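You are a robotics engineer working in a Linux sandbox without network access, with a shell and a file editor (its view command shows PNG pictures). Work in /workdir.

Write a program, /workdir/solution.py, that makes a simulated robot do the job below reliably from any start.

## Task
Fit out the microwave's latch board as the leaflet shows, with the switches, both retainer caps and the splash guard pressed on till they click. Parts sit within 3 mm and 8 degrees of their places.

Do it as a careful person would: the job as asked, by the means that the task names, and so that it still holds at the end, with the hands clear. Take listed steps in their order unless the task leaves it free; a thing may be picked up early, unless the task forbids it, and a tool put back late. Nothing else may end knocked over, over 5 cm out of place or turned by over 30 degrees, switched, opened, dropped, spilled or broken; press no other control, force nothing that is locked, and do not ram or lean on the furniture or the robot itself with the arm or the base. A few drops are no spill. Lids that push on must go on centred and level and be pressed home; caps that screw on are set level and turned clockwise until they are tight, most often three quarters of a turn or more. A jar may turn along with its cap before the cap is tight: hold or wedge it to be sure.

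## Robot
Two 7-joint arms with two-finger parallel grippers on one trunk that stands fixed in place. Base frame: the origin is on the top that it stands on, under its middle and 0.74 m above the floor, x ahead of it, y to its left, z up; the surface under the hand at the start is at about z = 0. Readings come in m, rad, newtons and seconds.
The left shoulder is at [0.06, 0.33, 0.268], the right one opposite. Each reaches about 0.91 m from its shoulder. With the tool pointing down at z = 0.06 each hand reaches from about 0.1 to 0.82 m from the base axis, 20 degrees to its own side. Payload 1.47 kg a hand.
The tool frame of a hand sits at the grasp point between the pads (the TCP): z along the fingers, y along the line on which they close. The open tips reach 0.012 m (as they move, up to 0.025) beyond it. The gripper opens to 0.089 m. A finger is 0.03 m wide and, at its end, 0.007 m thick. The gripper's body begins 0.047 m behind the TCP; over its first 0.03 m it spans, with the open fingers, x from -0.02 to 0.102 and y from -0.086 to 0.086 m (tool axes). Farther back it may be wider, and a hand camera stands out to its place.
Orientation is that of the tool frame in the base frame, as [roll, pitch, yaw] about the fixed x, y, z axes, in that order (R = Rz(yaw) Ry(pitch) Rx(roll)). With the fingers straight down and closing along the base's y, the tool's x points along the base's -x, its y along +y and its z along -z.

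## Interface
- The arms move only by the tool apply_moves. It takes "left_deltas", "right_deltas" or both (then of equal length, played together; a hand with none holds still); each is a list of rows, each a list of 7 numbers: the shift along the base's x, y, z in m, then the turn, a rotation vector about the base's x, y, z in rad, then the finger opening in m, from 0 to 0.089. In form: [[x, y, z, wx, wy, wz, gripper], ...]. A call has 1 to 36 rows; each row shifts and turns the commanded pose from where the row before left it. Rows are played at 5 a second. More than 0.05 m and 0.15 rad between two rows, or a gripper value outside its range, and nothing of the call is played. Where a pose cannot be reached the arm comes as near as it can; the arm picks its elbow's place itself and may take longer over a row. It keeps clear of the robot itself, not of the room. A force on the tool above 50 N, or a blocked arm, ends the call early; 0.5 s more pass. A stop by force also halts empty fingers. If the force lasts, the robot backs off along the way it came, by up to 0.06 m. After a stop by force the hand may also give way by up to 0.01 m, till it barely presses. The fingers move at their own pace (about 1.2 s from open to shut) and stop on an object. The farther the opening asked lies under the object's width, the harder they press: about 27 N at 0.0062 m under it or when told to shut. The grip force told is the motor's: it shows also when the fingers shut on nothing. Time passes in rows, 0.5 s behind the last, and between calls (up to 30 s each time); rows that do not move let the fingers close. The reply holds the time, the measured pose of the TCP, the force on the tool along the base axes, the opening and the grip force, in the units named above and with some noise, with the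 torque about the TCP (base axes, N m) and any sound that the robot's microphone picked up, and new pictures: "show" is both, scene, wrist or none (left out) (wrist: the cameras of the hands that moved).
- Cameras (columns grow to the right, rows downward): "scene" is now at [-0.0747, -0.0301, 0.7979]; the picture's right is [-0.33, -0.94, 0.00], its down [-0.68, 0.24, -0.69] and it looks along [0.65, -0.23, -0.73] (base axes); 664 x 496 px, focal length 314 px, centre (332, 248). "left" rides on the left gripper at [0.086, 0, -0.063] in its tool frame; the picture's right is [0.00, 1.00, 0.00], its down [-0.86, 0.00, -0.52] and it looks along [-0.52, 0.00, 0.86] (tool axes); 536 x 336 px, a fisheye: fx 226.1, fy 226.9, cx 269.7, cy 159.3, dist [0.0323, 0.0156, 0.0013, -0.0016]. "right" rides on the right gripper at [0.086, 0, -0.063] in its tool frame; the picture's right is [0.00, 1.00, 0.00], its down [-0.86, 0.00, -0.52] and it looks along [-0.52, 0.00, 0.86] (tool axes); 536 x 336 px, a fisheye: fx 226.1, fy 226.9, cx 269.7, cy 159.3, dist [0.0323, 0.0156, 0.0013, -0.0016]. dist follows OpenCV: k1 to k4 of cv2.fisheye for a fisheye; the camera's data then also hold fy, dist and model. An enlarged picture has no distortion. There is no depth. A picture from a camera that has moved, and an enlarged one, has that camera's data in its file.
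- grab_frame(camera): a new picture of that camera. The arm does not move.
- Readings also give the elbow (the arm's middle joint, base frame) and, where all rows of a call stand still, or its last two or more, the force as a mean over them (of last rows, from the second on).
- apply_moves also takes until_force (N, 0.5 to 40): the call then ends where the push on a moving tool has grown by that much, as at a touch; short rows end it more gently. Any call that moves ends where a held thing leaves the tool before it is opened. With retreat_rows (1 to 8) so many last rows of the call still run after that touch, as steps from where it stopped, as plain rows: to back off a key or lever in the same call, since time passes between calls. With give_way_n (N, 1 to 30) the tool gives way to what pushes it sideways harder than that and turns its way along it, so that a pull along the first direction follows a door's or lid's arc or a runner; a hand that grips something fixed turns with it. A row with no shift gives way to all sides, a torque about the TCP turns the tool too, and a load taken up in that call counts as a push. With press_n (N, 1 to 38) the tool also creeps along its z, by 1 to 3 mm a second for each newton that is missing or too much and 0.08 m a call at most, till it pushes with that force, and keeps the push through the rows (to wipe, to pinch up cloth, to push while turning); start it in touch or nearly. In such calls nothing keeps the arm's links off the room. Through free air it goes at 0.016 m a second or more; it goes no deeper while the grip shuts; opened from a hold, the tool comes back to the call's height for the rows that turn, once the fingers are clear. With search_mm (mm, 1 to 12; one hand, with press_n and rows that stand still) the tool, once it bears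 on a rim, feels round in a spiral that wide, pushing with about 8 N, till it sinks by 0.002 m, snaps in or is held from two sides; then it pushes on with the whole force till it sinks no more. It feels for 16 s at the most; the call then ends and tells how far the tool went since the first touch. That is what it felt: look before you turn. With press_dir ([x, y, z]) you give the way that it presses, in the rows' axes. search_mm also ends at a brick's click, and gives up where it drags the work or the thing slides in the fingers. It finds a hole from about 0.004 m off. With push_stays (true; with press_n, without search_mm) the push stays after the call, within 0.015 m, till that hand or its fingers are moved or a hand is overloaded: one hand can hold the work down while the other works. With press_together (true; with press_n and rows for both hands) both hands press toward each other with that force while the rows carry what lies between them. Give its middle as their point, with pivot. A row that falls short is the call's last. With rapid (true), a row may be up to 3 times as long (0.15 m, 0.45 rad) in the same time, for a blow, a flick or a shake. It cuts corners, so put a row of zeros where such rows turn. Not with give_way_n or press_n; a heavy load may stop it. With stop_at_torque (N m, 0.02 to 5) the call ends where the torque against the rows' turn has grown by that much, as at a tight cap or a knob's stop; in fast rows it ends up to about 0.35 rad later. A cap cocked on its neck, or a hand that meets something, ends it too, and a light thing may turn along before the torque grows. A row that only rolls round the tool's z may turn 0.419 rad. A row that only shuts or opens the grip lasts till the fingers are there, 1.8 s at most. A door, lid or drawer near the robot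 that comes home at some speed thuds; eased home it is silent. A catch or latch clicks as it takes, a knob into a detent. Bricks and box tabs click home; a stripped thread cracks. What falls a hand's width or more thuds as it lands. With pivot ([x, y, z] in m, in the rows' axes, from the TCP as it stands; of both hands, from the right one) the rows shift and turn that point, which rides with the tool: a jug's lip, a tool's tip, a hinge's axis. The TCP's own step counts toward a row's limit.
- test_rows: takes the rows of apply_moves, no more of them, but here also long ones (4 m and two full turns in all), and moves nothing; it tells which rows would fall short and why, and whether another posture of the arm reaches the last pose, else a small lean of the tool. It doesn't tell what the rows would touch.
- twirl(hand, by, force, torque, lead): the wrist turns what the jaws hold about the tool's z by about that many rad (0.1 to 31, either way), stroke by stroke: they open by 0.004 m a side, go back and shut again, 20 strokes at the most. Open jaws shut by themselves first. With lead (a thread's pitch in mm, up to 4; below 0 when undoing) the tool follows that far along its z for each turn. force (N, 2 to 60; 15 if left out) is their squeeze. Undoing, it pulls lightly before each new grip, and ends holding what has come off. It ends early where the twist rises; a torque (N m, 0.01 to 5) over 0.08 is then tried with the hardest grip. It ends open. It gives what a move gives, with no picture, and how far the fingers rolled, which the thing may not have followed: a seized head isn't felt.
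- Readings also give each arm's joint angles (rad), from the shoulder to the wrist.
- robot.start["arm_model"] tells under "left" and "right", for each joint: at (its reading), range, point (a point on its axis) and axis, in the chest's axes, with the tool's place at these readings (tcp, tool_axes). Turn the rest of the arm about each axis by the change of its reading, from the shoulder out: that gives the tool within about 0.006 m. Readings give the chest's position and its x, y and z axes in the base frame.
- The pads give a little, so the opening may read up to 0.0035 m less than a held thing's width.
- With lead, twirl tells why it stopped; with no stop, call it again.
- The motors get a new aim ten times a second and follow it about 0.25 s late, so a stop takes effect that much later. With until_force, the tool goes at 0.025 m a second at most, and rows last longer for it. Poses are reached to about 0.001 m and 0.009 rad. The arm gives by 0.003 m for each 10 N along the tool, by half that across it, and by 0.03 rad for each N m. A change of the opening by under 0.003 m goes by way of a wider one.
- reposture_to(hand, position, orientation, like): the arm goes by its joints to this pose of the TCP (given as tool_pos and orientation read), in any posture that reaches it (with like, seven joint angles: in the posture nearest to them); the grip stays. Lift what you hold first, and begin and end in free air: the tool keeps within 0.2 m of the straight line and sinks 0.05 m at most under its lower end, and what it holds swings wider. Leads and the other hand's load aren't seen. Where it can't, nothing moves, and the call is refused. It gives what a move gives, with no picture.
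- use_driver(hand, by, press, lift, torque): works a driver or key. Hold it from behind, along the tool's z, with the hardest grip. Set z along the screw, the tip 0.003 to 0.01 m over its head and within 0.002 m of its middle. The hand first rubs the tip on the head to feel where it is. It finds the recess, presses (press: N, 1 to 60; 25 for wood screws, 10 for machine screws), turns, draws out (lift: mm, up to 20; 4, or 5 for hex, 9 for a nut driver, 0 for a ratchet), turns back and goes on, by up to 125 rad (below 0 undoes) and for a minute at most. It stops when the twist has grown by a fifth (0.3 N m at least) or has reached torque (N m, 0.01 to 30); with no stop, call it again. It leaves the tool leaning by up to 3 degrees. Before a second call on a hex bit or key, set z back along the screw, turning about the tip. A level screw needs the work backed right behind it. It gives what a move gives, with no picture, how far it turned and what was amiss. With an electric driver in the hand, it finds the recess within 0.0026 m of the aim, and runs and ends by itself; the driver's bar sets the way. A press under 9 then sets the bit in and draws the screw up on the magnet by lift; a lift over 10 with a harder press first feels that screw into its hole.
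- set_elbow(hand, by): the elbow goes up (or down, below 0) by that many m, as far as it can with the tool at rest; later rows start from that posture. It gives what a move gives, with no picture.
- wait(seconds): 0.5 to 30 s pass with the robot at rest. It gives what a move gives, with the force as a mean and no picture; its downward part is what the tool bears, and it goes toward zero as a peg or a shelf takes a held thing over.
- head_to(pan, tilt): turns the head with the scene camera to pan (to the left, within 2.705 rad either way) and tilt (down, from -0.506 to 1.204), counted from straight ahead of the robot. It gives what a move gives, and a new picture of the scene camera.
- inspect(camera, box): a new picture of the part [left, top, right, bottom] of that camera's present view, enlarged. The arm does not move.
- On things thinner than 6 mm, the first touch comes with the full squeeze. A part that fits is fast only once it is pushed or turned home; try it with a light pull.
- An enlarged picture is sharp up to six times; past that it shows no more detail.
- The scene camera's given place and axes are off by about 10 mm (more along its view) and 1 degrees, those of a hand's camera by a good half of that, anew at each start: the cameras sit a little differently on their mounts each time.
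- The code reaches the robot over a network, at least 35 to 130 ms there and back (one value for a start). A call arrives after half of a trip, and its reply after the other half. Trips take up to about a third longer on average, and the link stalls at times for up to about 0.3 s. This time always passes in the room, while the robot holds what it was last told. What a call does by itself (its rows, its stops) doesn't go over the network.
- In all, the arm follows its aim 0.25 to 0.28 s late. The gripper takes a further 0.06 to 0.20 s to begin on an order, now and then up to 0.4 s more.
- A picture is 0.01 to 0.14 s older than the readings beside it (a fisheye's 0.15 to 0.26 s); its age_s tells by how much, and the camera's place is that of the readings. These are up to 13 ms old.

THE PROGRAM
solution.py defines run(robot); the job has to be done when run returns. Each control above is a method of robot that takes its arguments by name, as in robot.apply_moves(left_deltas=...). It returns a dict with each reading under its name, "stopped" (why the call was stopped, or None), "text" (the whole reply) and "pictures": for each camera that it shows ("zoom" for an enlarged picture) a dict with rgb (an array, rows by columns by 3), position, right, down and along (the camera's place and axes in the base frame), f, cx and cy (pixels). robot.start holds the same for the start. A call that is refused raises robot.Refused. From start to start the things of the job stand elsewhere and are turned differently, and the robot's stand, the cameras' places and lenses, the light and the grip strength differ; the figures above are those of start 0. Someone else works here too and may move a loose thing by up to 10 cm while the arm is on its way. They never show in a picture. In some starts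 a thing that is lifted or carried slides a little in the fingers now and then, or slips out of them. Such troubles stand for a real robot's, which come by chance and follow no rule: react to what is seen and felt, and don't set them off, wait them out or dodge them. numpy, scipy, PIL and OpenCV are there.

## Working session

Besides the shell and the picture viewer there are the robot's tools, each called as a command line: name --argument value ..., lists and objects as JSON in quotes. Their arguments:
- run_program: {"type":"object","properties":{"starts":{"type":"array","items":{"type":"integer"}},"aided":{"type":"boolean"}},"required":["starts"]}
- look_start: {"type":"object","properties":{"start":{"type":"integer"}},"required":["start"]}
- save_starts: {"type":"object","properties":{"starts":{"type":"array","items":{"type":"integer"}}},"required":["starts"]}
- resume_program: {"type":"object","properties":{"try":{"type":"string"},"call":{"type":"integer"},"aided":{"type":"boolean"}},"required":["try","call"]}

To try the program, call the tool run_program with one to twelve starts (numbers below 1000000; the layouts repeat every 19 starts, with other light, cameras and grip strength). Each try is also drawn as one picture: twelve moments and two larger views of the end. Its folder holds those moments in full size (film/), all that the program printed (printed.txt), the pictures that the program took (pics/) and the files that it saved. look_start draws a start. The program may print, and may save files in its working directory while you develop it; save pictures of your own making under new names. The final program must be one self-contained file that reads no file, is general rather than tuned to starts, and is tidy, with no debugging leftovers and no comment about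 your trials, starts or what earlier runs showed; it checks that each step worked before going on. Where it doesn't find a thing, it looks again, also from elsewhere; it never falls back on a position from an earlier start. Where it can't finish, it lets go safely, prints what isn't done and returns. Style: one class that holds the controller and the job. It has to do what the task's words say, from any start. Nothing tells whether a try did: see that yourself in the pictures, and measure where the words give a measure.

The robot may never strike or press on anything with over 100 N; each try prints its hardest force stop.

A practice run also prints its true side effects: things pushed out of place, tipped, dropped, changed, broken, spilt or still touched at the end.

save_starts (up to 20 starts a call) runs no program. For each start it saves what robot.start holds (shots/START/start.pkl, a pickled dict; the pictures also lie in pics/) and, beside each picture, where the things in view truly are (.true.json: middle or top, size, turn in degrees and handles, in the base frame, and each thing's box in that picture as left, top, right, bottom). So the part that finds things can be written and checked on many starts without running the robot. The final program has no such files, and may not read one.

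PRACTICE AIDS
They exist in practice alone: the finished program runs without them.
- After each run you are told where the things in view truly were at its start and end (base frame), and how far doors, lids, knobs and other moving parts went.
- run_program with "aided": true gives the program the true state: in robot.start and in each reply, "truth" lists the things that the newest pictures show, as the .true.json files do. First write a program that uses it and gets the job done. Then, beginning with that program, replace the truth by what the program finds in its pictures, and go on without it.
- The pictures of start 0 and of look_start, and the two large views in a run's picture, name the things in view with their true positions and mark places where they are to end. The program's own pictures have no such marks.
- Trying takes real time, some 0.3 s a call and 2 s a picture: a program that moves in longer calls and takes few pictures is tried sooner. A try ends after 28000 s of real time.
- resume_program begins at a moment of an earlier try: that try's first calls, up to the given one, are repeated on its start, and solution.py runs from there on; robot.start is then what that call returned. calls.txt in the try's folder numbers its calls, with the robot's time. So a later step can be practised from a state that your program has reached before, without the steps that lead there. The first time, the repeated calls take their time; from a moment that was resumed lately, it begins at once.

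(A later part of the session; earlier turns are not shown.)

```bash
cd /workdir && cat src/n_find.py src/o_handle.py src/p_mount.py
```

```text
    def prepare(self, lift):
        """Finds the board, the stand and the table's edge, and calibrates all three cameras on the board."""
        self.clear_hands()
        self.find_board()
        self.hands = sorted(HANDS, key=lambda h: np.linalg.norm(self.arms[h].shoulder - self.board[:3, 3]))
        for hand in self.hands:
            self.free_way(hand)
            self.calibrate(hand, lift)
        self.free_way()
        views = self.head_views()
        seen = fit_edges(model(PLATE + FIXTURE[:1] + JOB_BOARD, 4 * MM), self.board, views,
                         np.array([8, 6, 4, 3, 2, 1.5]) * MM, [0.005] * 3 + [0.02] * 3)
        correction = self.board @ inverse(seen)
        self.scene_fix = correction @ self.scene_fix
        for view in views:
            view.camera = correction @ view.camera
        self.table_edge = match_table_edge(views, self.board)

    # ------------------------------------------------------------ finding the parts

    def free_way(self, hand=None):
        """Parks every hand but this one."""
        for other in HANDS:
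            if other != hand:
                self.park(other)

    def head_views(self):
        """Two enlarged pictures of the head camera that cover the work place."""
        whole, views = self.scene_view(self.scene), []
        for low, high in ((-0.44, 0.03), (-0.03, 0.44)):
            pixels = project(whole, apply(self.board, grid([-0.16, low, -PLATE_HEIGHT], [0.26, high, 0], 1)))
            window = np.clip(np.r_[pixels.min(0), pixels.max(0)], 0, whole.image.shape[1::-1] * 2)
            reply = self.robot.inspect(camera="scene", box=window.astype(int).tolist())
            views.append(self.scene_view(reply["pictures"]["zoom"]))
        return views

    def places(self):
        """The name of each step's part and its pose in its place."""
        return [(name, self.board @ pose(np.array(place) * MM)) for name, place in STEPS]

    def covers(self):
        """The mounted parts that are not to be looked at; after a mishap, a part may lie on the coloured ones."""
        return [(KINDS[name].bounds, where) for name, where in self.places()[:self.done]
                if KINDS[name].colour == "black" or not self.troubles]

    def arm_covers(self):
        covers = []
        for hand, arm in self.arms.items():
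            balls = zip(*arm_balls(arm, self.joints(hand)))
            covers += [([block(c - r, c + r) for c, r in balls], pose()),
                       ([box(-70, 115, -100, 100, -200, 25)], self.tool(hand))]
        return covers

    def add_sightings(self, views, covers):
        """Notes what the views show of loose parts that are not known yet."""
        for new in merge_sightings([s for view in views for s in sightings(view, self, covers)]):
            x, y, _ = apply(inverse(self.board), new.spot)
            known = any(old.colour == new.colour and np.linalg.norm(old.spot - new.spot) < np.sqrt(old.area)
                        for old in self.parts)
            if x > -0.2 and abs(y) < 0.5 and not known and self.names_for(new):
                new.doubtful |= any(np.linalg.norm(new.spot - spot) < 0.006 for spot in self.false_spots)
                self.parts.append(new)

    def survey(self):
        """Takes stock of the loose parts with the head camera."""
        self.clear_hands()
        self.parts = []
        self.add_sightings(self.head_views(), self.covers() + self.arm_covers())

    def names_for(self, part):
        """The kinds of part, of those still loose, that a sighting could be."""
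        loose = [name for name, _ in STEPS[self.done:]]
        return [name for name in KINDS if name in loose and KINDS[name].colour == part.colour]

    def looking_hand(self, spot):
        """The hand to look at a spot with, once the other is out of its way."""
        first, second = (np.linalg.norm((self.arms[hand].shoulder - spot)[:2]) for hand in self.hands)
        hand = self.hands[int(first > 0.62 and second < first)]
        self.free_way(hand)
        return hand

    def locate(self, part):
        """Measures the kind and the pose of a sighted part from close by. A false sighting is struck off."""
        hand, names = self.looking_hand(part.spot), self.names_for(part)
        radius, ahead = max(KINDS[name].size for name in names) / 2 + 0.018, self.azimuth(hand, part.spot)
        across = (part.yaw - ahead) % np.pi - np.pi / 2
        rounds = [(0.0, (-2.1, 0.0, 2.1)), (0.04, sorted(wrap(across + np.array([0, 0.5, np.pi]))))]
        views, merit, lead = [], 0, 0
        for out, yaws in rounds:
            if merit < 0.66 or lead < 0.03:
                wishes = [((TRAVEL_HEIGHT - part.spot[2]) * EZ + out * heading(ahead + yaw), yaw, 0 * EZ) for yaw in yaws]
                views += self.viewpoints(hand, part.spot, radius, wishes)
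                where, merit, lead, name = max(((*search_pose(KINDS[n], views, self, part.spot, self.covers()), n)
                                                for n in names), key=lambda fit: fit[1])
                if merit < 0.3:
                    break
        if merit < 0.5:
            self.false_spots.append(part.spot)
            self.parts = [p for p in self.parts if p is not part]
        else:
            part.name, part.where, part.doubtful = name, where, False
            part.spot = apply(where, KINDS[name].middle[:3, 3])

    def wide_views(self):
        """Looks over the work place with the hand cameras, one stretch after another."""
        for x, y in ((0.0, 0.0), (0.13, 0.17), (0.13, -0.17), (0.08, 0.38), (0.08, -0.38), (-0.1, 0.33), (-0.1, -0.33)):
            target = apply(self.board, np.array([x, y, -0.02]))
            hand = self.looking_hand(target)
            for view in self.viewpoints(hand, target, 0.2, [(0.19 * EZ, yaw, 0 * EZ) for yaw in (0.0, 1.6)]):
                yield view

    def find(self, name):
        """A loose part of this kind, located; where the head camera shows none, the hands look for it."""
        kind, more = KINDS[name], self.wide_views()
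        while True:
            found = [p for p in self.parts if p.name == name]
            unsure = [p for p in self.parts if p.name is None and p.colour == kind.colour]
            if found:
                return found[0]
            if unsure:
                self.locate(min(unsure, key=lambda p: p.doubtful + abs(np.log(p.area / kind.area))))
            else:
                self.add_sightings([next(more, None) or fail("it is nowhere to be seen")], self.covers())

    # ------------------------------------------------------------ planning

    def obstacles(self, around, but=None):
        """Points on the things near a spot, each with the room that it is to be given."""
        things = [(apply(self.board, STUD_POINTS), 0.8 * MM)]
        things += [(apply(where, KINDS[name].points), 0.5 * MM) for name, where in self.places()[:self.done]]
        for part in self.parts:
            if part.name is None:
                outline = part.outline[::len(part.outline) // 40 + 1]
                things.append((np.vstack([outline + z * EZ for z in (0, 0.01)]), 0.014))
            elif part is not but:
                things.append((apply(part.where, KINDS[part.name].points), 1.2 * MM))
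        points = np.vstack([np.column_stack([p, np.full(len(p), room)]) for p, room in things])
        return points[np.linalg.norm(points[:, :3] - around, axis=1) < 0.24]

    def is_clear(self, tool, cover, obstacles):
        """Whether the hand keeps off the ground, the leaflet stand and the obstacles."""
        points = apply(tool, cover.points)
        if ground_room(self.board, points).min() < 0.7 * MM or self.stand_room(points).min() < 6 * MM:
            return False
        points = apply(inverse(tool), obstacles[:, :3])
        near = (np.abs(points[:, :2]) < 0.125).all(1) & (points[:, 2] < 0.042)
        return (distance(cover.shape, points[near]) > obstacles[near, 3]).all()

    def way_to(self, at, width, obstacles, kind, where):
        """How a hand gets down to a part, or away from it: the poses, and the gap beside each finger."""
        near = at @ pose(-0.018 * EZ)
        own = np.column_stack([apply(where, kind.points), np.zeros(len(kind.points))])
        for gap in (5 * MM, 2.5 * MM):
            cover = hand_cover(width, gap)
            if (all(self.is_clear(at @ pose(-back * EZ), cover, obstacles) for back in (0, 0.009))
                    and all(self.is_clear(shifted(near, up * EZ), cover, np.vstack([obstacles, own]))
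                            for up in (0, 0.012, 0.03))):
                lowest = min(apply(near, cover.points)[:, 2].min(), own[:, 2].min() + near[2, 3] - at[2, 3])
                hover = shifted(near, max(CLUTTER_HEIGHT + 5 * MM - lowest, 0.017) * EZ)
                return Record(at=at, near=near, hover=hover, opening=width + 2 * gap,
                              spot=apply(where, kind.middle[:3, 3]))
        return None

    def can_go(self, hand, way):
        return self.posture(hand, way.hover, [way.near, way.at]) is not None

    def way_to_grip(self, part, grip, obstacles):
        kind, at = KINDS[part.name], part.where @ grip.tool
        failures = sum(np.linalg.norm(at[:3, 3] - old[:3, 3]) < 0.006 and abs(at[:3, 1] @ old[:3, 1]) > 0.95
                       and at[:3, 2] @ old[:3, 2] > 0.97 for old in self.failed_grips)
        if failures > 1 or angle(at[:3, 2], -EZ) > STEEPEST_LEAN:
            return None
        return self.way_to(at, grip.width, obstacles, kind, part.where)

    def mounting_plan(self, part, goal):
        """A hand, a grip and the ways to take a part straight to its place, or None."""
        kind = KINDS[part.name]
        here, there = self.obstacles(part.spot, part), self.obstacles(goal[:3, 3], part)
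        picks = [(grip, self.way_to_grip(part, grip, here)) for grip in kind.mounting]
        picks = sorted((pick for pick in picks if pick[1]), key=lambda pick: -pick[1].opening)
        for hand, (grip, pick) in product(self.hands, picks):
            if self.can_go(hand, pick):
                for seat in self.seats(kind, goal, grip):
                    put = self.way_to(seat @ grip.tool, grip.width, there, kind, seat)
                    if put and self.can_go(hand, put):
                        return Record(hand=hand, grip=grip, pick=pick, put=put, goal=seat)
        return None

    @staticmethod
    def seats(kind, goal, grip):
        """The poses in which a part may go on; a round one is turned so that the fingers close along x."""
        spin = np.arctan2(grip.tool[1, 1], grip.tool[0, 1])
        return [goal @ pose(turn=(turn - spin) * EZ) for turn in (0, np.pi)] if kind.round else [goal]

    def free_spots(self, part):
        """Spots on the job board and on the table, away from the other parts, the handiest first."""
        spots = apply(self.board, grid([-0.035, -0.33, 0], [0.135, 0.33, 0], 0.035))
        others = np.vstack([self.board[:3, 3], *(p.outline if p.name is None else apply(p.where, KINDS[p.name].points)
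                                                 for p in self.parts if p is not part)])
        room = np.linalg.norm((spots[:, None] - others)[..., :2], axis=2).min(1)
        handy = (self.board[:3, 3] + 0.09 * self.board[:3, 0] + 0.1 * self.arms[self.hands[0]].side * self.board[:3, 1])
        spots[:, 2] = [max(z for z in (0, 0.012) if ground_room(self.board, s * [1, 1, 0] + (z - MM) * EZ) < 0) for s in spots]
        order = np.argsort(np.linalg.norm(spots - handy, axis=1) - 4 * np.minimum(room, 0.075))
        reach = np.linalg.norm((spots - self.arms[self.hands[0]].shoulder)[:, :2], axis=1)
        return [spots[k] for k in order if room[k] > 0.04 and 0.3 < reach[k] < 0.64]

    def stands_free(self, kind, where, level, obstacles):
        """Whether a part has level ground under it, with room to topple and to be gripped again."""
        flat = apply(where, kind.points[::len(kind.points) // 60]) * [1, 1, 0]
        ring = np.vstack([flat + 0.017 * heading(a) for a in np.arange(8) * 45 * DEG]) + level * EZ
        if ground_room(self.board, ring - MM * EZ).max() > 0 or ground_room(self.board, ring + MM * EZ).min() < 0:
            return False
        gaps = np.linalg.norm(flat[:, None, :2] - obstacles[::3, :2], axis=2) - obstacles[::3, 3]
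        return apply(inverse(self.table_edge), flat)[:, 0].max() < -0.05 and gaps.min(initial=1) > 0.025

    def way_to_lay(self, hand, part, grip, down):
        """The way to lay a part down at a free spot, with this direction of it pointing down, or None."""
        kind = KINDS[part.name]
        held = pose(turn=swing(down, -EZ))
        held = pose(-apply(held, kind.middle[:3, 3]) * [1, 1, 0] - apply(held, kind.model.corners)[:, 2].min() * EZ) @ held
        facing, trials = yaw_and_lean(held @ grip.tool)[0], 0
        for spot in self.free_spots(part):
            obstacles = self.obstacles(spot, part)
            for turn in np.array([0, 1, -1, 2, -2, 3, -3, 4, -4, 5, -5, 6]) * 30 * DEG:
                where = pose(spot, (self.azimuth(hand, spot) + turn - facing) * EZ) @ held
                if self.stands_free(kind, where, spot[2], obstacles):
                    way = self.way_to(where @ grip.tool, grip.width, obstacles, kind, where)
                    if way and self.can_go(hand, way):
                        return way
                    trials += 1
                    if trials > 80:
                        return None
        return None

    def turning_plan(self, part):
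        """A hand, a grip and the ways to lay a part down at a free spot, as upright as it can get, or None."""
        kind, obstacles, trials = KINDS[part.name], self.obstacles(part.spot, part), 0
        for turning in turning_plans(part.name, part.where):
            pick = self.way_to_grip(part, turning.grip, obstacles)
            hands = [hand for hand in self.hands if pick and self.can_go(hand, pick)]
            for hand in hands if hands and grip_fits(kind, turning.grip) else ():
                put = self.way_to_lay(hand, part, turning.grip, turning.down)
                if put:
                    return Record(hand=hand, grip=turning.grip, pick=pick, put=put)
                trials += 1
                if trials > 12:
                    return None
        return None

    # ------------------------------------------------------------ picking and laying down

    def check_hold(self, hand):
        """Raises unless the fingers stand as wide as the part that they should hold."""
        load = self.arms[hand].load
        if not -4.5 * MM < self.width(hand) - load.grip.width < 2.5 * MM:
            fail("it is not between the fingers")

    def check_load(self, hand):
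        """Measures with the hand's camera how the part lies in the fingers; raises if it has slid far."""
        load, tool = self.arms[hand].load, self.tool(hand)
        kind, about = load.kind, tool @ pose(apply(load.where, load.kind.middle[:3, 3]))
        views = sharpened(kind, [self.look(hand, about[:3, 3], min(kind.size / 2 + 0.012, 0.06))])
        spread = [0.02 * MM, 0.5 * MM, 3 * MM, 0.003, 0.05, 0.05]
        guesses = [shifted(tool @ load.where, slide * tool[:3, 2]) for slide in np.arange(-4, 7, 2) * MM]
        fits = [fit_edges(kind.model, g, views, np.array([1.5, 1, 0.6, 0.4]) * MM, spread, about) for g in guesses]
        support, where = max(((edge_support(kind.model, fit, views), fit) for fit in fits), key=lambda fit: fit[0])
        seen = inverse(tool) @ where
        slide = np.linalg.norm(apply(where, kind.middle[:3, 3]) - about[:3, 3])
        if support < 0.4 or slide > 7 * MM or angle(seen[:3, 2], load.where[:3, 2]) > 7 * DEG:
            fail("it has slid in the fingers")
        load.where = shifted(load.where, seen[:3, 3] - load.where[:3, 3]) if kind.round else seen

    def pick(self, part, plan):
        """Grips a located part and lifts it; raises if it is not there or not held."""
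        hand, grip, way = plan.hand, plan.grip, plan.pick
        self.free_way(hand)
        self.failed_grips.append(way.at)
        self.set_opening(hand, way.opening)
        self.travel(hand, way.hover, [way.near, way.at])
        blocked = self.feel_to(hand, way.near) > 0
        if not blocked:
            self.reposture(hand, way.near, self.joints(hand))
            blocked = self.feel_to(hand, way.at) > 2.5 * MM
        if blocked:
            self.move(hand, shifted(way.near, 0.01 * EZ))
            fail("something is in the fingers' way")
        self.play(hand, [], grip.width - 8 * MM, rest=3)
        centre = tip_reach(grip.width) * EZ
        offset = apply(inverse(self.tool(hand)) @ way.at, centre) - centre
        self.arms[hand].load = Record(kind=KINDS[part.name], part=part, grip=grip,
                                      where=shifted(inverse(grip.tool), offset * [1, 0, 1]))
        self.check_hold(hand)
        self.rise(hand)
        self.check_hold(hand)
        self.failed_grips.pop()

    def release(self, hand, opening):
        """Opens the fingers a little and draws them off the part."""
        self.set_opening(hand, opening)
        self.arms[hand].load = None
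        self.move(hand, self.tool(hand) @ pose(-0.018 * EZ), stride=0.006)
        self.rise(hand)

    def lay_down(self, hand, way):
        """Lowers the held part till it touches the ground, and lets go."""
        self.travel(hand, way.hover, [way.near, way.at])
        self.check_hold(hand)
        self.feel_to(hand, shifted(way.at, -3 * MM * EZ), 2)
        self.release(hand, way.opening)

    def let_go(self):
        """After a mishap: lays down what a hand still holds, and lifts both hands clear."""
        for hand, arm in self.arms.items():
            load = arm.load
            if load is not None and self.width(hand) > arm.opening + 2 * MM:
                where = self.tool(hand) @ load.where
                if ground_room(self.board, apply(where, load.kind.model.corners)).min() > 3 * MM:
                    way = self.way_to_lay(hand, load.part, load.grip, -where[2, :3])
                    if way:
                        self.reach(hand, way.hover, [way.near, way.at])
                    self.feel_to(hand, shifted(self.tool(hand), -0.3 * EZ), 2)
            if load is not None:
                self.release(hand, self.width(hand) + 8 * MM)
            self.rise(hand)

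    # ------------------------------------------------------------ putting the parts on

    def insert(self, hand, seat):
        """Lowers the held part to its seat, feels for its pins or its post if need be, and pushes it on."""
        up, snaps = self.board[:3, 2], self.arms[hand].load.kind.snaps
        beyond = shifted(seat, -6 * MM * up)

        def is_high():
            return self.clicks < 1 and (self.tool(hand)[:3, 3] - seat[:3, 3]) @ up > 3.3 * MM

        self.clicks = 0
        self.move(hand, beyond, stride=2 * MM, until_force=3)
        for radius in (3, 4):
            if is_high():
                self.check_hold(hand)
                self.play(hand, [], rest=3, press_n=8, search_mm=radius)
        if is_high():
            self.rise(hand)
            fail("it does not go onto its place")
        if snaps and self.clicks < 1:
            self.move(hand, beyond, stride=MM, until_force=14)

    def put_on(self, plan):
        """Carries the held part to its place, puts it on and lets go."""
        hand = plan.hand
        self.travel(hand, plan.put.hover, [plan.put.near, plan.put.at])
        self.check_hold(hand)
        self.check_load(hand)
        seat = plan.goal @ inverse(self.arms[hand].load.where)
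        self.reposture(hand, shifted(seat, 0.026 * self.board[:3, 2]), self.joints(hand))
        self.insert(hand, seat)
        self.release(hand, plan.put.opening)

    def press_home(self, hand, way):
        """Presses on a part in its place with the shut fingertips."""
        self.set_opening(hand, 0)
        self.travel(hand, way.hover, [way.near, way.at])
        self.reposture(hand, way.near, self.joints(hand))
        self.move(hand, way.at, stride=2 * MM, until_force=3)
        self.play(hand, [], rest=8, press_n=25)
        self.move(hand, way.hover, stride=0.01)

    def misfit(self, hand, kind, goal):
        """How far from its place the hand's camera shows a part; infinite if it shows none there."""
        target = apply(goal, kind.middle[:3, 3])
        wishes = [((TRAVEL_HEIGHT - target[2]) * EZ, yaw, 0 * EZ) for yaw in (-1.0, 1.0)]
        views = sharpened(kind, list(self.viewpoints(hand, target, kind.size / 2 + 0.012, wishes)))
        if not views:
            fail("its place cannot be seen")
        where = fit_edges(kind.model, goal, views, np.array([2.5, 1.5, 1, 0.6]) * MM, [3 * MM] * 3 + [0.1] * 3,
                          goal @ kind.middle)
        return apart(kind, where, goal) if edge_support(kind.model, where, views) > 0.42 else np.inf

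    def mount(self, part, plan):
        """Puts a located part on, and makes sure that it is in its place and has clicked."""
        kind = KINDS[part.name]
        self.pick(part, plan)
        self.clicks = 0
        self.attempt(self.put_on, plan)
        self.let_go()
        misfit = self.misfit(plan.hand, kind, plan.goal)
        if kind.snaps and self.clicks < 1 and misfit < 6 * MM:
            self.press_home(plan.hand, plan.put)
            misfit = self.misfit(plan.hand, kind, plan.goal)
        if misfit > 2.5 * MM:
            fail("it does not sit in its place")
        if kind.snaps and self.clicks < 1:
            fail("it has not clicked")
        self.done += 1

    def near_to(self, spots):
        """The loose parts within a hand's span of these spots, the nearest first."""
        def gap(part):
            return np.linalg.norm(part.outline[:, None] - spots, axis=2).min()

        return sorted((part for part in self.parts if gap(part) < 0.1), key=gap)

    def make_room(self, part, goal):
        """Lays down at a free spot what lies on the board, or else the part itself, or else a neighbour of it."""
        strays = [p for p in self.near_to([goal[:3, 3]]) if ground_room(self.board, p.spot * [1, 1, 0] + 0.02 * EZ) < 0]
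        neighbours = [p for p in self.near_to([part.spot])
                      if p is not part and all(np.linalg.norm(p.spot - spot) > 0.03 for spot in self.laid_spots)]
        for mover in (*strays, part, *neighbours):
            plan = self.turning_plan(mover)
            if plan:
                self.pick(mover, plan)
                self.lay_down(plan.hand, plan.put)
                self.laid_spots.append(plan.put.spot)
                return
        self.failed_grips.clear()
        fail("there is no way to grip it")

    def try_step(self):
        """One go at the next step: puts its part on, or else makes that part handier."""
        self.survey()
        name, goal = self.places()[self.done]
        part = self.find(name)
        while True:
            plan = self.mounting_plan(part, goal)
            unknown = [p for p in self.near_to([part.spot, goal[:3, 3]]) if p.name is None]
            if plan or not unknown:
                break
            self.locate(unknown[0])
        if plan:
            self.mount(part, plan)
        else:
            self.make_room(part, goal)

    def attempt(self, action, *arguments):
        """Carries out an action and tells whether it went well."""
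        try:
            action(*arguments)
        except (RuntimeError, ValueError, IndexError, cv2.error, self.robot.Refused) as trouble:
            self.troubles += 1
            print(f"Trouble after {self.done} of {len(STEPS)} steps: {trouble}")
            return False
        return True

    def do_step(self):
        """Works at the next step; False if it goes wrong again and again."""
        before, self.troubles, self.laid_spots = self.done, 0, []
        for _ in range(10):
            self.attempt(self.try_step)
            if self.done > before or self.troubles > 4:
                break
        return self.done > before

    def clear_hands(self):
        """Lays down what is held and parks both hands, once the room is known."""
        if self.stand is not None:
            self.let_go()
            self.free_way()

    def run(self):
        """Does the steps in their order. Where one will not work, all is measured anew from other heights."""
        for lift in (0, 0.015, 0.03, 0.005):
            going = self.done < len(STEPS) and self.attempt(self.prepare, lift)
            while going and self.done < len(STEPS):
                going = self.do_step()
        self.attempt(self.clear_hands)
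        if self.done < len(STEPS):
            print("Not put on:", ", ".join(NAMES[name] for name, _ in STEPS[self.done:]))


def run(robot):
    LatchBoardJob(robot).run()
```

```bash
cd /workdir && cat dev/trace.py dev/d.py dev/sum.py; ls; ls dev; ls runs 2>/dev/null | tail -20
```

```text
def run(robot):
    import sys; sys.path.insert(0,'/workdir/dev')
    import tracer
    tracer.run(robot, globals())
import sys; sys.path.insert(0,'/workdir')
from job import *
import pickle,glob,time,json
np.set_printoptions(precision=2,suppress=True,linewidth=220)
RUNS={int(r.split('start')[-1]):r for r in sorted(glob.glob('/workdir/runs/01[45]_start*'))}
def data(s):
    d=pickle.load(open(RUNS[s]+'/data.pkl','rb'))
    for v in d.get('scene',[])+[v for p in d['parts'] for v in p['views']]+[d[k] for k in('leaflet','wide') if k in d]: v.image=v.image.astype('f4')
    return d
def rawviews(run):
    D=pickle.load(open(run+'/calls.pkl','rb')); j=LatchBoardJob(Record(start=D['start'])); V=[]
    for name,k,o in D['calls']:
        if 'left_tool_pos' in o: j.readings=o
        if name=='inspect' and k['camera']!='scene':
            h=k['camera']; t=j.tool(h); v=view_of(o['pictures']['zoom'],t@CAMERA_MOUNT,t,j.width(h)); v.hand=h; V.append(v)
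    return V
def img(v,sc=1,gain=1): return cv2.resize(np.clip(v.image[...,::-1]*gain,0,255).astype('u1'),None,fx=sc,fy=sc,interpolation=cv2.INTER_CUBIC if sc>1 else cv2.INTER_AREA)
def dots(im,uv,sc=1,col=(0,255,0),r=.5):
    for a in uv: cv2.circle(im,tuple(np.round(((a+.5)*sc-.5)*16).astype(int).tolist()),int(16*r),col,-1,cv2.LINE_AA,4)
    return im
def draw(v,thing,X,sc=1,gain=1,im=None,col=(0,255,0)):
    e=visible_edges(thing,apply(inverse(X),v.camera[:3,3])); return dots(img(v,sc,gain) if im is None else im,project(v,apply(X,e.place)),sc,col)
def label(im,t): cv2.putText(im,str(t),(2,12),0,.45,(0,255,255),1); return im
def tile(I,cols,out='/tmp/a.png'):
    H=max(i.shape[0] for i in I); W=max(i.shape[1] for i in I)
    I=[np.pad(i,((0,H-i.shape[0]),(0,W-i.shape[1]),(0,0))) for i in I]
    while len(I)%cols: I.append(I[0]*0)
    cv2.imwrite(out,np.vstack([np.hstack(I[k:k+cols]) for k in range(0,len(I),cols)]))
def show(X): return np.r_[X[:3,3]*1000,Rotation.from_matrix(X[:3,:3]).as_euler('xyz',degrees=True)].round(1)
def trueboard(d): return pose([t for t in d['things'] if t['name']=='latch board'][0]['centre'])
def restore(run,call,tag='step'):
    "the job as it was at a saved state"
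    import glob
    run=run if run.startswith('/') else '/workdir/runs/'+run
    f=[f for f in sorted(glob.glob(f'{run}/state_*_{tag}.pkl')) if int(f.split('state_')[1][:4])<=call][-1]
    S=pickle.load(open(f,'rb')); j=LatchBoardJob.__new__(LatchBoardJob); j.__dict__.update(S['state']); return j
def kept(run,call):
    run=run if run.startswith('/') else '/workdir/runs/'+run
    d=pickle.load(open(glob.glob(f'{run}/views/{call:04d}_*.pkl')[0],'rb'))
    for v in d['views']: v.image=v.image.astype('f4')
    return d
import sys,glob,re,os
for run in sorted((r for a in sys.argv[1:] for r in glob.glob(f'/workdir/runs/{a}*')),key=lambda r:(r.split('_')[0],int(r.split('start')[-1]))):
    f=run+'/trace.txt' if os.path.exists(run+'/trace.txt') else run+'/printed.txt'
    print('#####',run.split('/')[-1]); n=0
    for l in open(f):
        l=l.rstrip(); keep=False
        if l.startswith('...') or not l: continue
        if l.startswith('      #'):
            keep='pop' in l or ('search_mm' in l and 'snap' not in l and "'press_n': 8" not in l) or 'left the' in l or 'held thing' in l
            l=re.sub(r' d=\[.*?\] g=\S+','',l)
        elif l.startswith('['):
            keep=any(k in l for k in('tplan','PRESS'))
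            m=re.search(r'load .*seen-held \[(.*?)\] support (\S+)',l) or re.search(r'in place .*?\[(.*?)\] support (\S+)',l)
            if m:
                v=list(map(float,m.group(1).split())); keep=max(map(abs,v[:3]))>1.7 or max(map(abs,v[3:]))>3 or float(m.group(2))<.45
            m=re.search(r'miss (\S+)',l)
            if m: keep=float(m.group(1))>.35
            m=re.search(r'search (\w+) (\d).*merit (\S+)',l)
            if m: keep=int(m.group(2))!=3 or .5<float(m.group(3))<.66
        else: keep=True
        if keep:
            n+=1
            if n<int(os.environ.get('N',22)): print(re.sub(r' +',' ',l)[:170])
build.sh
dev
devlib.py
job.py
mont.py
pics
runs
shots
solution.py
src
start0
tab.py
__pycache__
collect.py
d.py
exp.py
fit_board.py
fit_board2.py
fit_guard.py
fit_parts.py
fit_pins.py
geo.py
h.py
logged.py
show.py
sift_ba.py
sum.py
t_arm.py
t_board.py
t_cal.py
t_cal2.py
t_col.py
t_col2.py
t_cov.py
t_cover.py
t_drift.py
t_g1.py
t_hand.py
t_jump.py
t_lay.py
t_leaf.py
t_m.py
t_mask.py
t_ortho.py
t_ov.py
t_overlay.py
t_plan.py
t_plan2.py
t_pose.py
t_reach.py
t_rep.py
t_scale.py
t_still.py
t_sup.py
t_surv.py
t_turn.py
t_view.py
t_view2.py
t_why.py
trace.py
tracer.py
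v_load.py
vis.py
018_start1
018_start2
018_start3
018_start4
018_start5
018_start6
018_start7
018_start8
018_start9
019_start1
019_start10
019_start11
019_start12
019_start13
019_start14
019_start15
019_start16
019_start17
019_start3
019_start8
```

```bash
cd /workdir && cat dev/tracer.py; N=40 python dev/sum.py 019_start17 019_start8 019_start11; ls runs/019_start17; df -h /workdir | tail -1
```

```text
"dev harness: traces the job's methods, saves views and state"
import sys,time,pickle,traceback,types,os,copy,numpy as np,cv2
np.set_printoptions(precision=1,suppress=True,linewidth=200)
class Wrap:
    def __init__(s,r): s.r=r; s.start=r.start; s.Refused=r.Refused; s.n=0; s.pics=0; s.truth={}; s.log=[]; s.tr=0; s.loud=False
    def attempt(s,f,name,k):
        try: return f(**k)
        except s.Refused as e: print('      REFUSED',name,k.get('hand'),np.round(k.get('position',0),3),str(e)[:150]); raise
    def __getattr__(s,name):
        f=getattr(s.r,name)
        def call(**k):
            t=time.time(); s.n+=1; o=s.attempt(f,name,k); s.tr+=time.time()-t; s.pics+=len(o.get('pictures',{}))
            if o.get('truth'): s.truth=o['truth']
            h=k.get('hand') or ('left' if 'left_deltas' in k else 'right' if 'right_deltas' in k else None)
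            if h and (s.loud or o.get('heard') or o.get('stopped')):
                rows=np.array(k.get(h+'_deltas',np.zeros((1,7)))); opt={a:b for a,b in k.items() if a not in(h+'_deltas','hand','position','orientation','like')}
                p=np.array(o[h+'_tool_pos']); 
                print(f"      #{s.n} {name[:5]} {h[0]} n={len(rows)} d={rows[:,:3].sum(0)*1000} g={rows[-1,6]*1000:.1f} {opt or ''} -> p={p*1000} F={np.array(o[h+'_ft_force'])} w={o[h+'_gripper_width']*1000:.1f}/{o[h+'_gripper_force']} {o.get('heard') or ''} {str(o.get('stopped') or '')[22:80]}")
            s.log.append((name,k,{a:b for a,b in o.items() if a!='pictures'}))
            return o
        return call
def setup(robot,G,state=None):
    r=Wrap(robot); J=G['LatchBoardJob']; Rot=G['Rotation']; t0=time.time(); MM=.001
    def show(X): return np.r_[X[:3,3]*1000,Rot.from_matrix(X[:3,:3]).as_euler('xyz',degrees=True)].round(1)
    def P(*a): print(f"[{r.n:3d} {time.time()-t0:4.0f}s]",*a,flush=True)
    if state is None: j=J(r)
    else:
        j=J.__new__(J); j.__dict__.update(state); j.robot=r; j.readings=robot.start
    os.makedirs('views',exist_ok=True); last=[]
    def keep(tag,views,**k):
        V=[types.SimpleNamespace(**{**vars(v),'image':np.clip(v.image[...,:3],0,255).astype('f2')}) for v in views]
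        pickle.dump(dict(views=V,board=j.board,stand=j.stand,table_edge=j.table_edge,done=j.done,truth=r.truth,**k),open(f'views/{r.n:04d}_{tag}.pkl','wb'))
    def save(tag,**k): pickle.dump(dict(state={a:b for a,b in j.__dict__.items() if a!='robot' and not callable(b)},**k),open(f'state_{r.n:04d}_{tag}.pkl','wb'))
    def hook(name,after=None,before=None):
        f=getattr(j,name,None)
        if f is None: return
        def g(*a,**k):
            n=len(last); t=time.time()
            if before: before(*a,**k)
            o=f(*a,**k)
            if after: after(o,last[n:],time.time()-t,*a,**k)
            return o
        setattr(j,name,g)
    inb=lambda X: show(G['inverse'](j.board)@X); inbp=lambda p:(G['apply'](G['inverse'](j.board),p)*1000).round()
    hook('look',lambda o,V,dt,*a,**k:last.append(o))
    hook('head_views',lambda o,V,dt:last.extend(o))
    fm=G['fit_mount']
    def fit_mount(*a):
        o=fm(*a); P('mount',len(a[0]),show(G['inverse'](G['CAMERA_MOUNT'])@o[0]),f'zoom {o[1]:.4f} miss {o[3]:.2f} board',show(o[2])); return o
    G['fit_mount']=fit_mount
    sp=G['search_pose']
    def search_pose(kind,views,*a):
        o=sp(kind,views,*a); P('  search',[n for n,k in G['KINDS'].items() if k is kind][0],len(views),'none' if o[0] is None else f'{inb(o[0])} merit {o[1]:.2f} lead {o[2]:.2f}'); return o
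    G['search_pose']=search_pose
    def sv(o,V,dt):
        P('survey',' '.join(f"{p.colour}{'?'*int(p.doubtful)}{inbp(p.spot)[:2].astype(int).tolist()}/{p.area*1e6:.0f}".replace(' ','') for p in j.parts)); keep('survey',V)
    hook('survey',sv)
    hook('locate',lambda o,V,dt,p:keep('locate',V,part=p))
    def pl(tag):
        def f(o,V,dt,part,*a):
            if not o: return P(tag,part.name,'NONE',f'{dt:.1f}s')
            P(tag,part.name,o.hand,f'w={o.grip.width*1000:.1f} open={o.pick.opening*1000:.1f} pick',inb(o.pick.at)[:3],f"lean {G['angle'](o.pick.at[:3,2],-G['EZ'])*57.3:.0f} put",inb(o.put.at)[:3],f"lean {G['angle'](o.put.at[:3,2],-G['EZ'])*57.3:.0f} {dt:.1f}s")
        return f
    hook('mounting_plan',pl('mplan')); hook('turning_plan',pl('tplan'))
    es=G['edge_support']; fits=[]
    def edge_support(m,w,v):
        o=es(m,w,v); fits.append((o,w)); return o
    G['edge_support']=edge_support
    def always(name,fn):
        f=getattr(j,name)
        def g(*a):
            n=len(last); fits.clear(); pre=copy.copy(j.arms[a[0]].load) if isinstance(a[0],str) else None
            try: return f(*a)
            finally:
                if fits: fn(last[n:],max(fits,key=lambda x:x[0]),pre,*a)
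        setattr(j,name,g)
    def ll(V,fit,L,hand):
        seen=G['inverse'](j.tool(hand))@fit[1]
        P('  load',L.part.name,'w',round(j.width(hand)*1000,1),'held',show(L.where)[:3],'seen-held',show(G['inverse'](L.where)@seen),f'support {fit[0]:.2f}'); keep('load',V,name=L.part.name,held=L.where,seen=seen)
    always('check_load',ll)
    def ip(V,fit,_,hand,kind,goal):
        name=G['STEPS'][j.done][0]; P('in place',name,len(V),show(G['inverse'](goal)@fit[1]),f'support {fit[0]:.2f} clicks',j.clicks); keep('check',V,name=name,goal=goal,seen=fit[1])
    always('misfit',ip)
    hook('press_home',None,lambda *a:P('PRESS HOME'))
    def loud(on):
        def f(*a,**k): r.loud=on
        return f
    hook('insert',None,lambda *a:(save('insert',args=a),loud(True)(),P('insert seat',show(a[1]))))
    hook('release',None,loud(False))
    hook('do_step',None,lambda *a:(P('=====',G['STEPS'][j.done][0]),save('step'),last.clear()))
    return j,r,P,show
def run(robot,G,state=None,go=None):
    out=sys.stdout; sys.stdout=open('trace.txt','w')
    j,r,P,show=setup(robot,G,state)
    try: go(j) if go else j.run()
    except Exception: traceback.print_exc(file=sys.stdout)
    pickle.dump(r.log,open('log.pkl','wb'))
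    sys.stdout.close(); sys.stdout=out
    P('mounted',j.done,'end; pictures',r.pics,'robot time',round(r.tr),'t',j.readings['t'])
##### 019_start8
[157 409s] tplan blue NONE 4.6s
[157 412s] tplan guard left w=27.2 open=37.2 pick [210.5 -20.8 1.4] lean 0 put [101. 260.5 1.4] lean 0 2.8s
[200 519s] tplan blue left w=36.8 open=46.8 pick [176.7 29.1 -3.2] lean 0 put [105.7 114.8 8.8] lean 0 0.6s
Trouble after 2 of 8 steps: something is in the fingers' way
[239 603s] tplan blue left w=36.8 open=46.8 pick [176.7 29. -3.2] lean 0 put [105.7 114.8 8.8] lean 0 0.6s
Trouble after 6 of 8 steps: it is not between the fingers
##### 019_start11
[291 773s] load guard w 6.0 held [ 0.5 0.4 40.9] seen-held [-0.8 -0.2 4.6 -0.3 0.1 0. ] support 0.49
Trouble after 7 of 8 steps: it does not sit in its place
[324 860s] search guard 6 [ -12.2 -0.5 4.4 -165.5 -6.8 3.9] merit 0.42 lead 0.01
[393 1040s] search guard 6 [-13.5 2.2 -9.4 6.8 0.8 3. ] merit 0.45 lead 0.04
Trouble after 7 of 8 steps: it is nowhere to be seen
[453 1166s] search guard 6 [ -10.7 0.4 0.2 163.8 1.1 -174.2] merit 0.28 lead 0.02
Trouble after 7 of 8 steps: it is nowhere to be seen
[516 1292s] search guard 6 [ -13.4 -1.5 18.1 31. 66.6 -155. ] merit 0.38 lead 0.01
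[540 1347s] search guard 6 [ -13.6 0.2 3.4 -164.4 -2.4 3.6] merit 0.39 lead 0.01
Trouble after 7 of 8 steps: it is nowhere to be seen
 #601 apply r n=3 -> p=[ 383.3 -258.9 104.6] F=[-0.2 -0.7 -0.4] w=6.1/27.3 pop
##### 019_start17
[ 41 147s] tplan black right w=17.9 open=28.0 pick [ -44.3 -236.7 6.5] lean 18 put [ 99.1 -122.6 11.6] lean 10 3.3s
 #49 repos r n=1 -> p=[ 426.7 -389.7 159.2] F=[ 0.3 -0.2 -0.1] w=10.0/0.1 the held thing left the tool; the commanded pose is now th
Trouble after 0 of 8 steps: the right arm was stopped on its way: stopped (right hand): the held thing left the tool; the commanded pose is now the measured one
Trouble after 1 of 8 steps: it is not between the fingers
[197 528s] tplan yellow right w=6.2 open=11.2 pick [ 190.7 -184.7 2.4] lean 37 put [ 121.6 -109.9 14.2] lean 40 3.1s
Trouble after 3 of 8 steps: it is not between the fingers
[256 669s] load yellow w 13.6 held [ 0.2 0. 27.8] seen-held [-0. -0.1 1.9 1.8 0. -2.9] support 0.64
[392 1016s] search guard 6 [205.8 156.7 -30.1 -0. -0. -8. ] merit 0.74 lead 0.00
calls.txt
film
film.png
log.pkl
pics
printed.txt
solution.py
state_0030_step.pkl
state_0075_insert.pkl
state_0086_step.pkl
state_0131_insert.pkl
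state_0142_step.pkl
state_0165_insert.pkl
state_0176_step.pkl
state_0257_insert.pkl
state_0268_step.pkl
state_0291_insert.pkl
state_0303_step.pkl
state_0326_insert.pkl
state_0337_step.pkl
state_0360_insert.pkl
state_0371_step.pkl
state_0403_insert.pkl
trace.txt
views
/dev/vda        252G  8.8G   73G  11% /
```

```bash
cd /workdir && sed -n 1,400p runs/019_start17/trace.txt | cut -c1-210 | head -120
```

```text
[ 17   60s] mount 5 [-3.9  7.1 -0.6  0.9  0.1 -0.2] zoom 1.0001 miss 0.21 board [ 402.  -210.    29.9    0.     0.    -0.2]
[ 27  102s] mount 3 [-0.5  3.7 -0.6 -0.4  0.4  0.3] zoom 1.0001 miss 0.31 board [ 402.  -210.    29.9    0.     0.    -0.2]
[ 30  113s] ===== black
[ 32  117s] survey grey[206,156]/5675 green[107,-4]/1122 red[106,89]/684 yellow[181,-210]/572 blue[-90,257]/411 black[-42,-233]/575 black[150,63]/250 black[222,-19]/230
[ 41  139s]   search black 3 [ -43.9 -225.3  -18.   -37.3   -3.3  176. ] merit 0.81 lead 0.07
[ 41  144s]   search cap 3 [ -41.9 -217.9   -1.8 -117.6    0.   171.1] merit 0.39 lead 0.00
[ 41  144s] mplan black NONE 0.1s
[ 41  147s] tplan black right w=17.9 open=28.0 pick [ -44.3 -236.7    6.5] lean 18 put [  99.1 -122.6   11.6] lean 10 3.3s
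      #49 repos r n=1 d=[0. 0. 0.] g=0.0  -> p=[ 426.7 -389.7  159.2] F=[ 0.3 -0.2 -0.1] w=10.0/0.1  the held thing left the tool; the commanded pose is now th
Trouble after 0 of 8 steps: the right arm was stopped on its way: stopped (right hand): the held thing left the tool; the commanded pose is now the measured one
[ 54  183s] survey grey[206,156]/5763 green[107,-4]/1128 red[106,89]/684 yellow[181,-210]/575 blue[-90,257]/412 black[-36,-172]/561 black[150,63]/249 black[222,-19]/232
[ 64  213s]   search black 3 [ -34.5 -170.4  -18.     0.    -0.  -125.5] merit 0.84 lead 0.07
[ 64  217s]   search cap 3 [ -39.8 -162.5  -13.5  -37.     0.   172.9] merit 0.38 lead 0.00
[ 64  217s] mplan black right w=17.9 open=28.0 pick [ -33.4 -172.4    9.3] lean 0 put [-14.1 -68.   27.3] lean 0 0.1s
[ 74  249s]   load black w 18.3 held [-2.2 -1.  28. ] seen-held [0.1 0.1 1.2 0.7 0.1 0.2] support 0.76
[ 75  251s] insert seat [ 387.7 -277.5   56.8  179.9    0.7   89.7]
      #76 apply r n=16 d=[ -0.1  -0.4 -31.5] g=10.0 {'until_force': 3} -> p=[ 387.7 -277.3   58. ] F=[ 0.3  0.5 -0.6] w=18.3/20.6 snap ht hand): the force on the tool changed by as much as was 
[ 86  274s] in place black 2 [ 0.5 -0.1  0.9  0.5  0.4  0.2] support 0.78 clicks 1
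[ 86  274s] ===== red
[ 89  280s] survey grey[206,155]/5612 green[107,-4]/1122 red[106,89]/683 yellow[181,-210]/569 blue[-90,257]/411 black?[209,221]/336 black[149,64]/247 black[222,-19]/231
[ 98  304s]   search red 3 [102.6  89.3 -18.   -0.   -0.  -53. ] merit 0.88 lead 0.07
[ 98  304s] mplan red right w=17.9 open=23.0 pick [104.8  89.7   9.3] lean 0 put [-14.1  -2.   27.2] lean 0 0.1s
Trouble after 1 of 8 steps: it is not between the fingers
[110  327s] survey grey[206,155]/5871 green[107,-4]/1122 red[106,88]/683 yellow[181,-210]/573 blue[-90,257]/409 black[149,63]/249 black[222,-19]/230
[120  352s]   search red 3 [103.3  89.2 -18.   -0.   -0.  -53.5] merit 0.89 lead 0.07
[120  352s] mplan red right w=17.9 open=23.0 pick [105.5  89.6   9.3] lean 0 put [-14.1  -2.   27.2] lean 0 0.2s
[130  378s]   load red w 18.2 held [-1.5 -1.  27.2] seen-held [ 0.1 -0.2  0.5 -0.1  0.  -0.2] support 0.80
[131  379s] insert seat [ 387.4 -212.5   56.7  180.    -0.1   90. ]
      #132 apply r n=16 d=[ -0.    0.2 -32. ] g=10.0 {'until_force': 3} -> p=[ 388.1 -212.6   57.2] F=[ 0.9  0.9 -2.8] w=18.2/20.3 snap ht hand): the force on the tool changed by as much as was 
[142  400s] in place red 2 [-0.1 -0.1  0.7  0.2  1.7 -0.3] support 0.78 clicks 1
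[142  400s] ===== blue
[145  405s] survey grey[207,155]/5703 green[107,-4]/1125 yellow[181,-210]/575 blue[-90,257]/414 black[150,63]/254 black[222,-19]/232
[154  423s]   search blue 3 [-91.4 255.8 -29.9   0.    0.  145.5] merit 0.86 lead 0.08
[154  423s] mplan blue right w=17.9 open=28.0 pick [-93.4 254.7  -2.6] lean 0 put [-14.1  64.   27.2] lean 0 0.1s
[164  448s]   load blue w 18.0 held [ 1.6  1.  27.3] seen-held [-0.  -0.3  0.6  0.   0.  -0.1] support 0.76
[165  450s] insert seat [ 388.2 -146.4   56.6 -180.    -0.   -90.1]
      #166 apply r n=17 d=[ -0.3   0.4 -32.3] g=10.0 {'until_force': 3} -> p=[ 388.2 -146.2   57.4] F=[-0.9  1.  -0.8] w=18.0/22.6 snap ht hand): the force on the tool changed by as much as was 
[176  473s] in place blue 2 [-0.  -0.1  0.7  0.2  0.1 -0.1] support 0.83 clicks 1
[176  473s] ===== yellow
[179  479s] survey grey[206,156]/5552 green[107,-4]/1126 yellow[181,-210]/576 black[150,64]/241 black[222,-19]/240 black?[213,230]/87
[188  500s]   search yellow 3 [ 159.8 -210.9  -10.6   91.    58.5 -156.3] merit 0.79 lead 0.19
[188  500s] mplan yellow NONE 0.0s
[197  525s]   search green 3 [106.8  -5.7 -18.   -0.   -0.  -54.6] merit 0.83 lead 0.27
[197  525s] mplan yellow NONE 0.0s
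[197  528s] tplan yellow right w=6.2 open=11.2 pick [ 190.7 -184.7    2.4] lean 37 put [ 121.6 -109.9   14.2] lean 40 3.1s
      #207 apply r n=19 d=[-11.7   1.9 -54.2] g=0.0 {'until_force': 2} -> p=[ 524.7 -320.2   46.9] F=[ 0.2 -0.3 -0.3] w=6.1/27.3  ht hand): the force on the tool changed by as much as was 
      #208 apply r n=3 d=[-1.5 -0.1 -5.9] g=0.0 {'until_force': 2} -> p=[ 524.7 -320.1   45.9] F=[ 1.4 -0.3  0.3] w=6.1/27.2  t hand): the force on the tool changed by as much as was a
[214  570s] survey grey[206,155]/5735 green[107,-4]/1122 yellow[106,-123]/531 black[149,63]/246 black[222,-19]/230
[224  594s]   search yellow 3 [ 102.5 -133.4  -18.     0.     0.   175.8] merit 0.84 lead 0.28
[224  594s] mplan yellow right w=14.1 open=24.1 pick [ 102.5 -133.4    9.3] lean 0 put [ 14.  -40.   27.2] lean 0 0.2s
Trouble after 3 of 8 steps: it is not between the fingers
[236  616s] survey grey[206,155]/5573 green[107,-4]/1127 yellow[133,-80]/531 black?[210,226]/303 black[150,64]/250 black[222,-19]/242
[246  641s]   search yellow 3 [ 130.4  -90.1  -18.     0.     0.  -176.2] merit 0.83 lead 0.83
[246  641s] mplan yellow right w=14.1 open=24.1 pick [130.4 -90.1   9.3] lean 0 put [ 14.  -40.   27.2] lean 0 0.1s
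[256  669s]   load yellow w 13.6 held [ 0.2  0.  27.8] seen-held [-0.  -0.1  1.9  1.8  0.  -2.9] support 0.64
[257  671s] insert seat [ 415.7 -249.3   55.9 -179.9    1.8   92.7]
      #258 apply r n=16 d=[ -0.1  -0.8 -31.9] g=6.1 {'until_force': 3} -> p=[ 416.  -248.8   57.4] F=[ 0.8 -0.4  1. ] w=13.6/28.1  ht hand): the force on the tool changed by as much as was 
[268  694s] in place yellow 2 [-0.1 -0.1  0.6  0.7  0.9  0.1] support 0.76 clicks 0
[268  694s] ===== green
[271  700s] survey grey[206,155]/5669 green[107,-4]/1128 black[150,63]/248 black[222,-19]/238
[280  723s]   search green 3 [107.   -5.6 -18.   -0.   -0.  -54.6] merit 0.84 lead 0.31
[280  723s] mplan green right w=14.1 open=24.1 pick [107.   -5.6   9.3] lean 0 put [14.  33.  27.2] lean 0 0.2s
[290  748s]   load green w 12.9 held [ 0.2  0.  27. ] seen-held [ 0.   0.1  1.   0.5 -0.1  0.2] support 0.71
[291  750s] insert seat [ 415.8 -177.1   55.9  180.     0.6   89.7]
      #292 apply r n=17 d=[  0.3  -0.3 -32.4] g=6.1 {'until_force': 3} -> p=[ 416.  -177.2   72.1] F=[ 0.6 -0.2  0. ] w=12.9/19.4  t hand): the force on the tool changed by as much as was a
      #293 apply r n=3 d=[0. 0. 0.] g=6.1 {'press_n': 8, 'search_mm': 3} -> p=[ 415.7 -175.7   56.3] F=[-0.1  0.1  0.5] w=12.9/18.9  t hand): it sank and bears again, or is held from two side
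[303  790s] in place green 2 [-0.6  0.   0.8 -0.1  0.2 -0.8] support 0.77 clicks 0
[303  790s] ===== cap
[306  796s] survey grey[206,156]/5635 black[149,63]/248 black[222,-19]/234
[315  816s]   search cap 3 [218.2 -16.  -29.9   0.    0.  156.2] merit 0.82 lead 0.09
[315  817s] mplan cap right w=14.8 open=24.8 pick [218.2 -16.   -2.2] lean 0 put [ 14.  -40.   38.4] lean 0 0.5s
[325  847s]   load cap w 14.8 held [-0.2  0.  28.3] seen-held [ 0.2 -0.4  0.5 -2.8  0.   0. ] support 0.59
[326  848s] insert seat [ 415.7 -249.6   68.8 -180.    -0.    89.8]
      #327 apply r n=16 d=[  0.2  -0.1 -31.8] g=6.8 {'until_force': 3} -> p=[ 415.6 -249.6   70. ] F=[ 0.  -0.3  0.7] w=14.8/16.8  ht hand): the force on the tool changed by as much as was 
      #328 apply r n=8 d=[ 0.1  0.  -7.2] g=6.8 {'until_force': 14} -> p=[ 416.  -249.5   68.3] F=[-0.3 -0.3  0.6] w=14.8/17.2 snap t hand): the force on the tool changed by as much as was a
[337  877s] in place cap 2 [-0.  -0.   0.1 -0.2  1.2 -0. ] support 0.69 clicks 1
[337  877s] ===== cap
[340  883s] survey grey[206,156]/5672 black[149,63]/246
[349  904s]   search cap 3 [147.   64.4 -18.   -0.   -0.    7.2] merit 0.74 lead 0.09
[349  904s] mplan cap right w=14.8 open=24.8 pick [147.   64.4   9.7] lean 0 put [14.  33.  38.4] lean 0 0.3s
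[359  931s]   load cap w 14.8 held [ 0.2  0.  27.6] seen-held [ 0.3  0.2  0.5 -0.4 -2.   0.4] support 0.59
[360  933s] insert seat [ 415.9 -177.1   67.8 -180.    -0.    89.8]
      #361 apply r n=17 d=[  0.5   0.1 -32.6] g=6.8 {'until_force': 3} -> p=[ 416.4 -177.3   69. ] F=[-0.2 -0.8  0.5] w=14.8/20.9  ht hand): the force on the tool changed by as much as was 
      #362 apply r n=8 d=[-0.5  0.2 -7.2] g=6.8 {'until_force': 14} -> p=[ 415.8 -177.6   67.7] F=[ 0.5 -0.9  0.6] w=14.8/20.8 snap t hand): the force on the tool changed by as much as was a
[371  961s] in place cap 2 [ 0.1 -0.   0.1 -0.2 -0.4  0. ] support 0.69 clicks 1
[371  961s] ===== guard
[374  967s] survey grey[206,155]/5834
[383  989s]   search guard 3 [205.8 156.8 -30.1   0.    0.  171.9] merit 0.76 lead 0.00
[392 1016s]   search guard 6 [205.8 156.7 -30.1  -0.   -0.   -8. ] merit 0.74 lead 0.00
[392 1016s] mplan guard right w=6.6 open=16.6 pick [205.4 156.8  12.1] lean 0 put [-17.5   0.   42.2] lean 0 0.1s
[402 1045s]   load guard w 5.9 held [ 0.1  0.4 42. ] seen-held [ 0.1 -0.1 -0.2 -0.6 -0.  -0.4] support 0.53
[403 1046s] insert seat [ 384.5 -210.3   72.3 -180.    -0.6   90.1]
      #404 apply r n=16 d=[  0.   -0.  -31.9] g=0.0 {'until_force': 3} -> p=[ 384.7 -210.4   82.2] F=[-0.8 -0.1  0. ] w=5.9/27.0  ht hand): the force on the tool changed by as much as was 
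      #405 apply r n=3 d=[0. 0. 0.] g=0.0 {'press_n': 8, 'search_mm': 3} -> p=[ 383.8 -210.    71.8] F=[ 0.1 -0.6  0.8] w=5.9/27.5 snap t hand): it sank and bears again, or is held from two side
[414 1067s] in place guard 2 [-0.6 -0.1  0.3 -0.  -0.2  0.1] support 0.74 clicks 1
```

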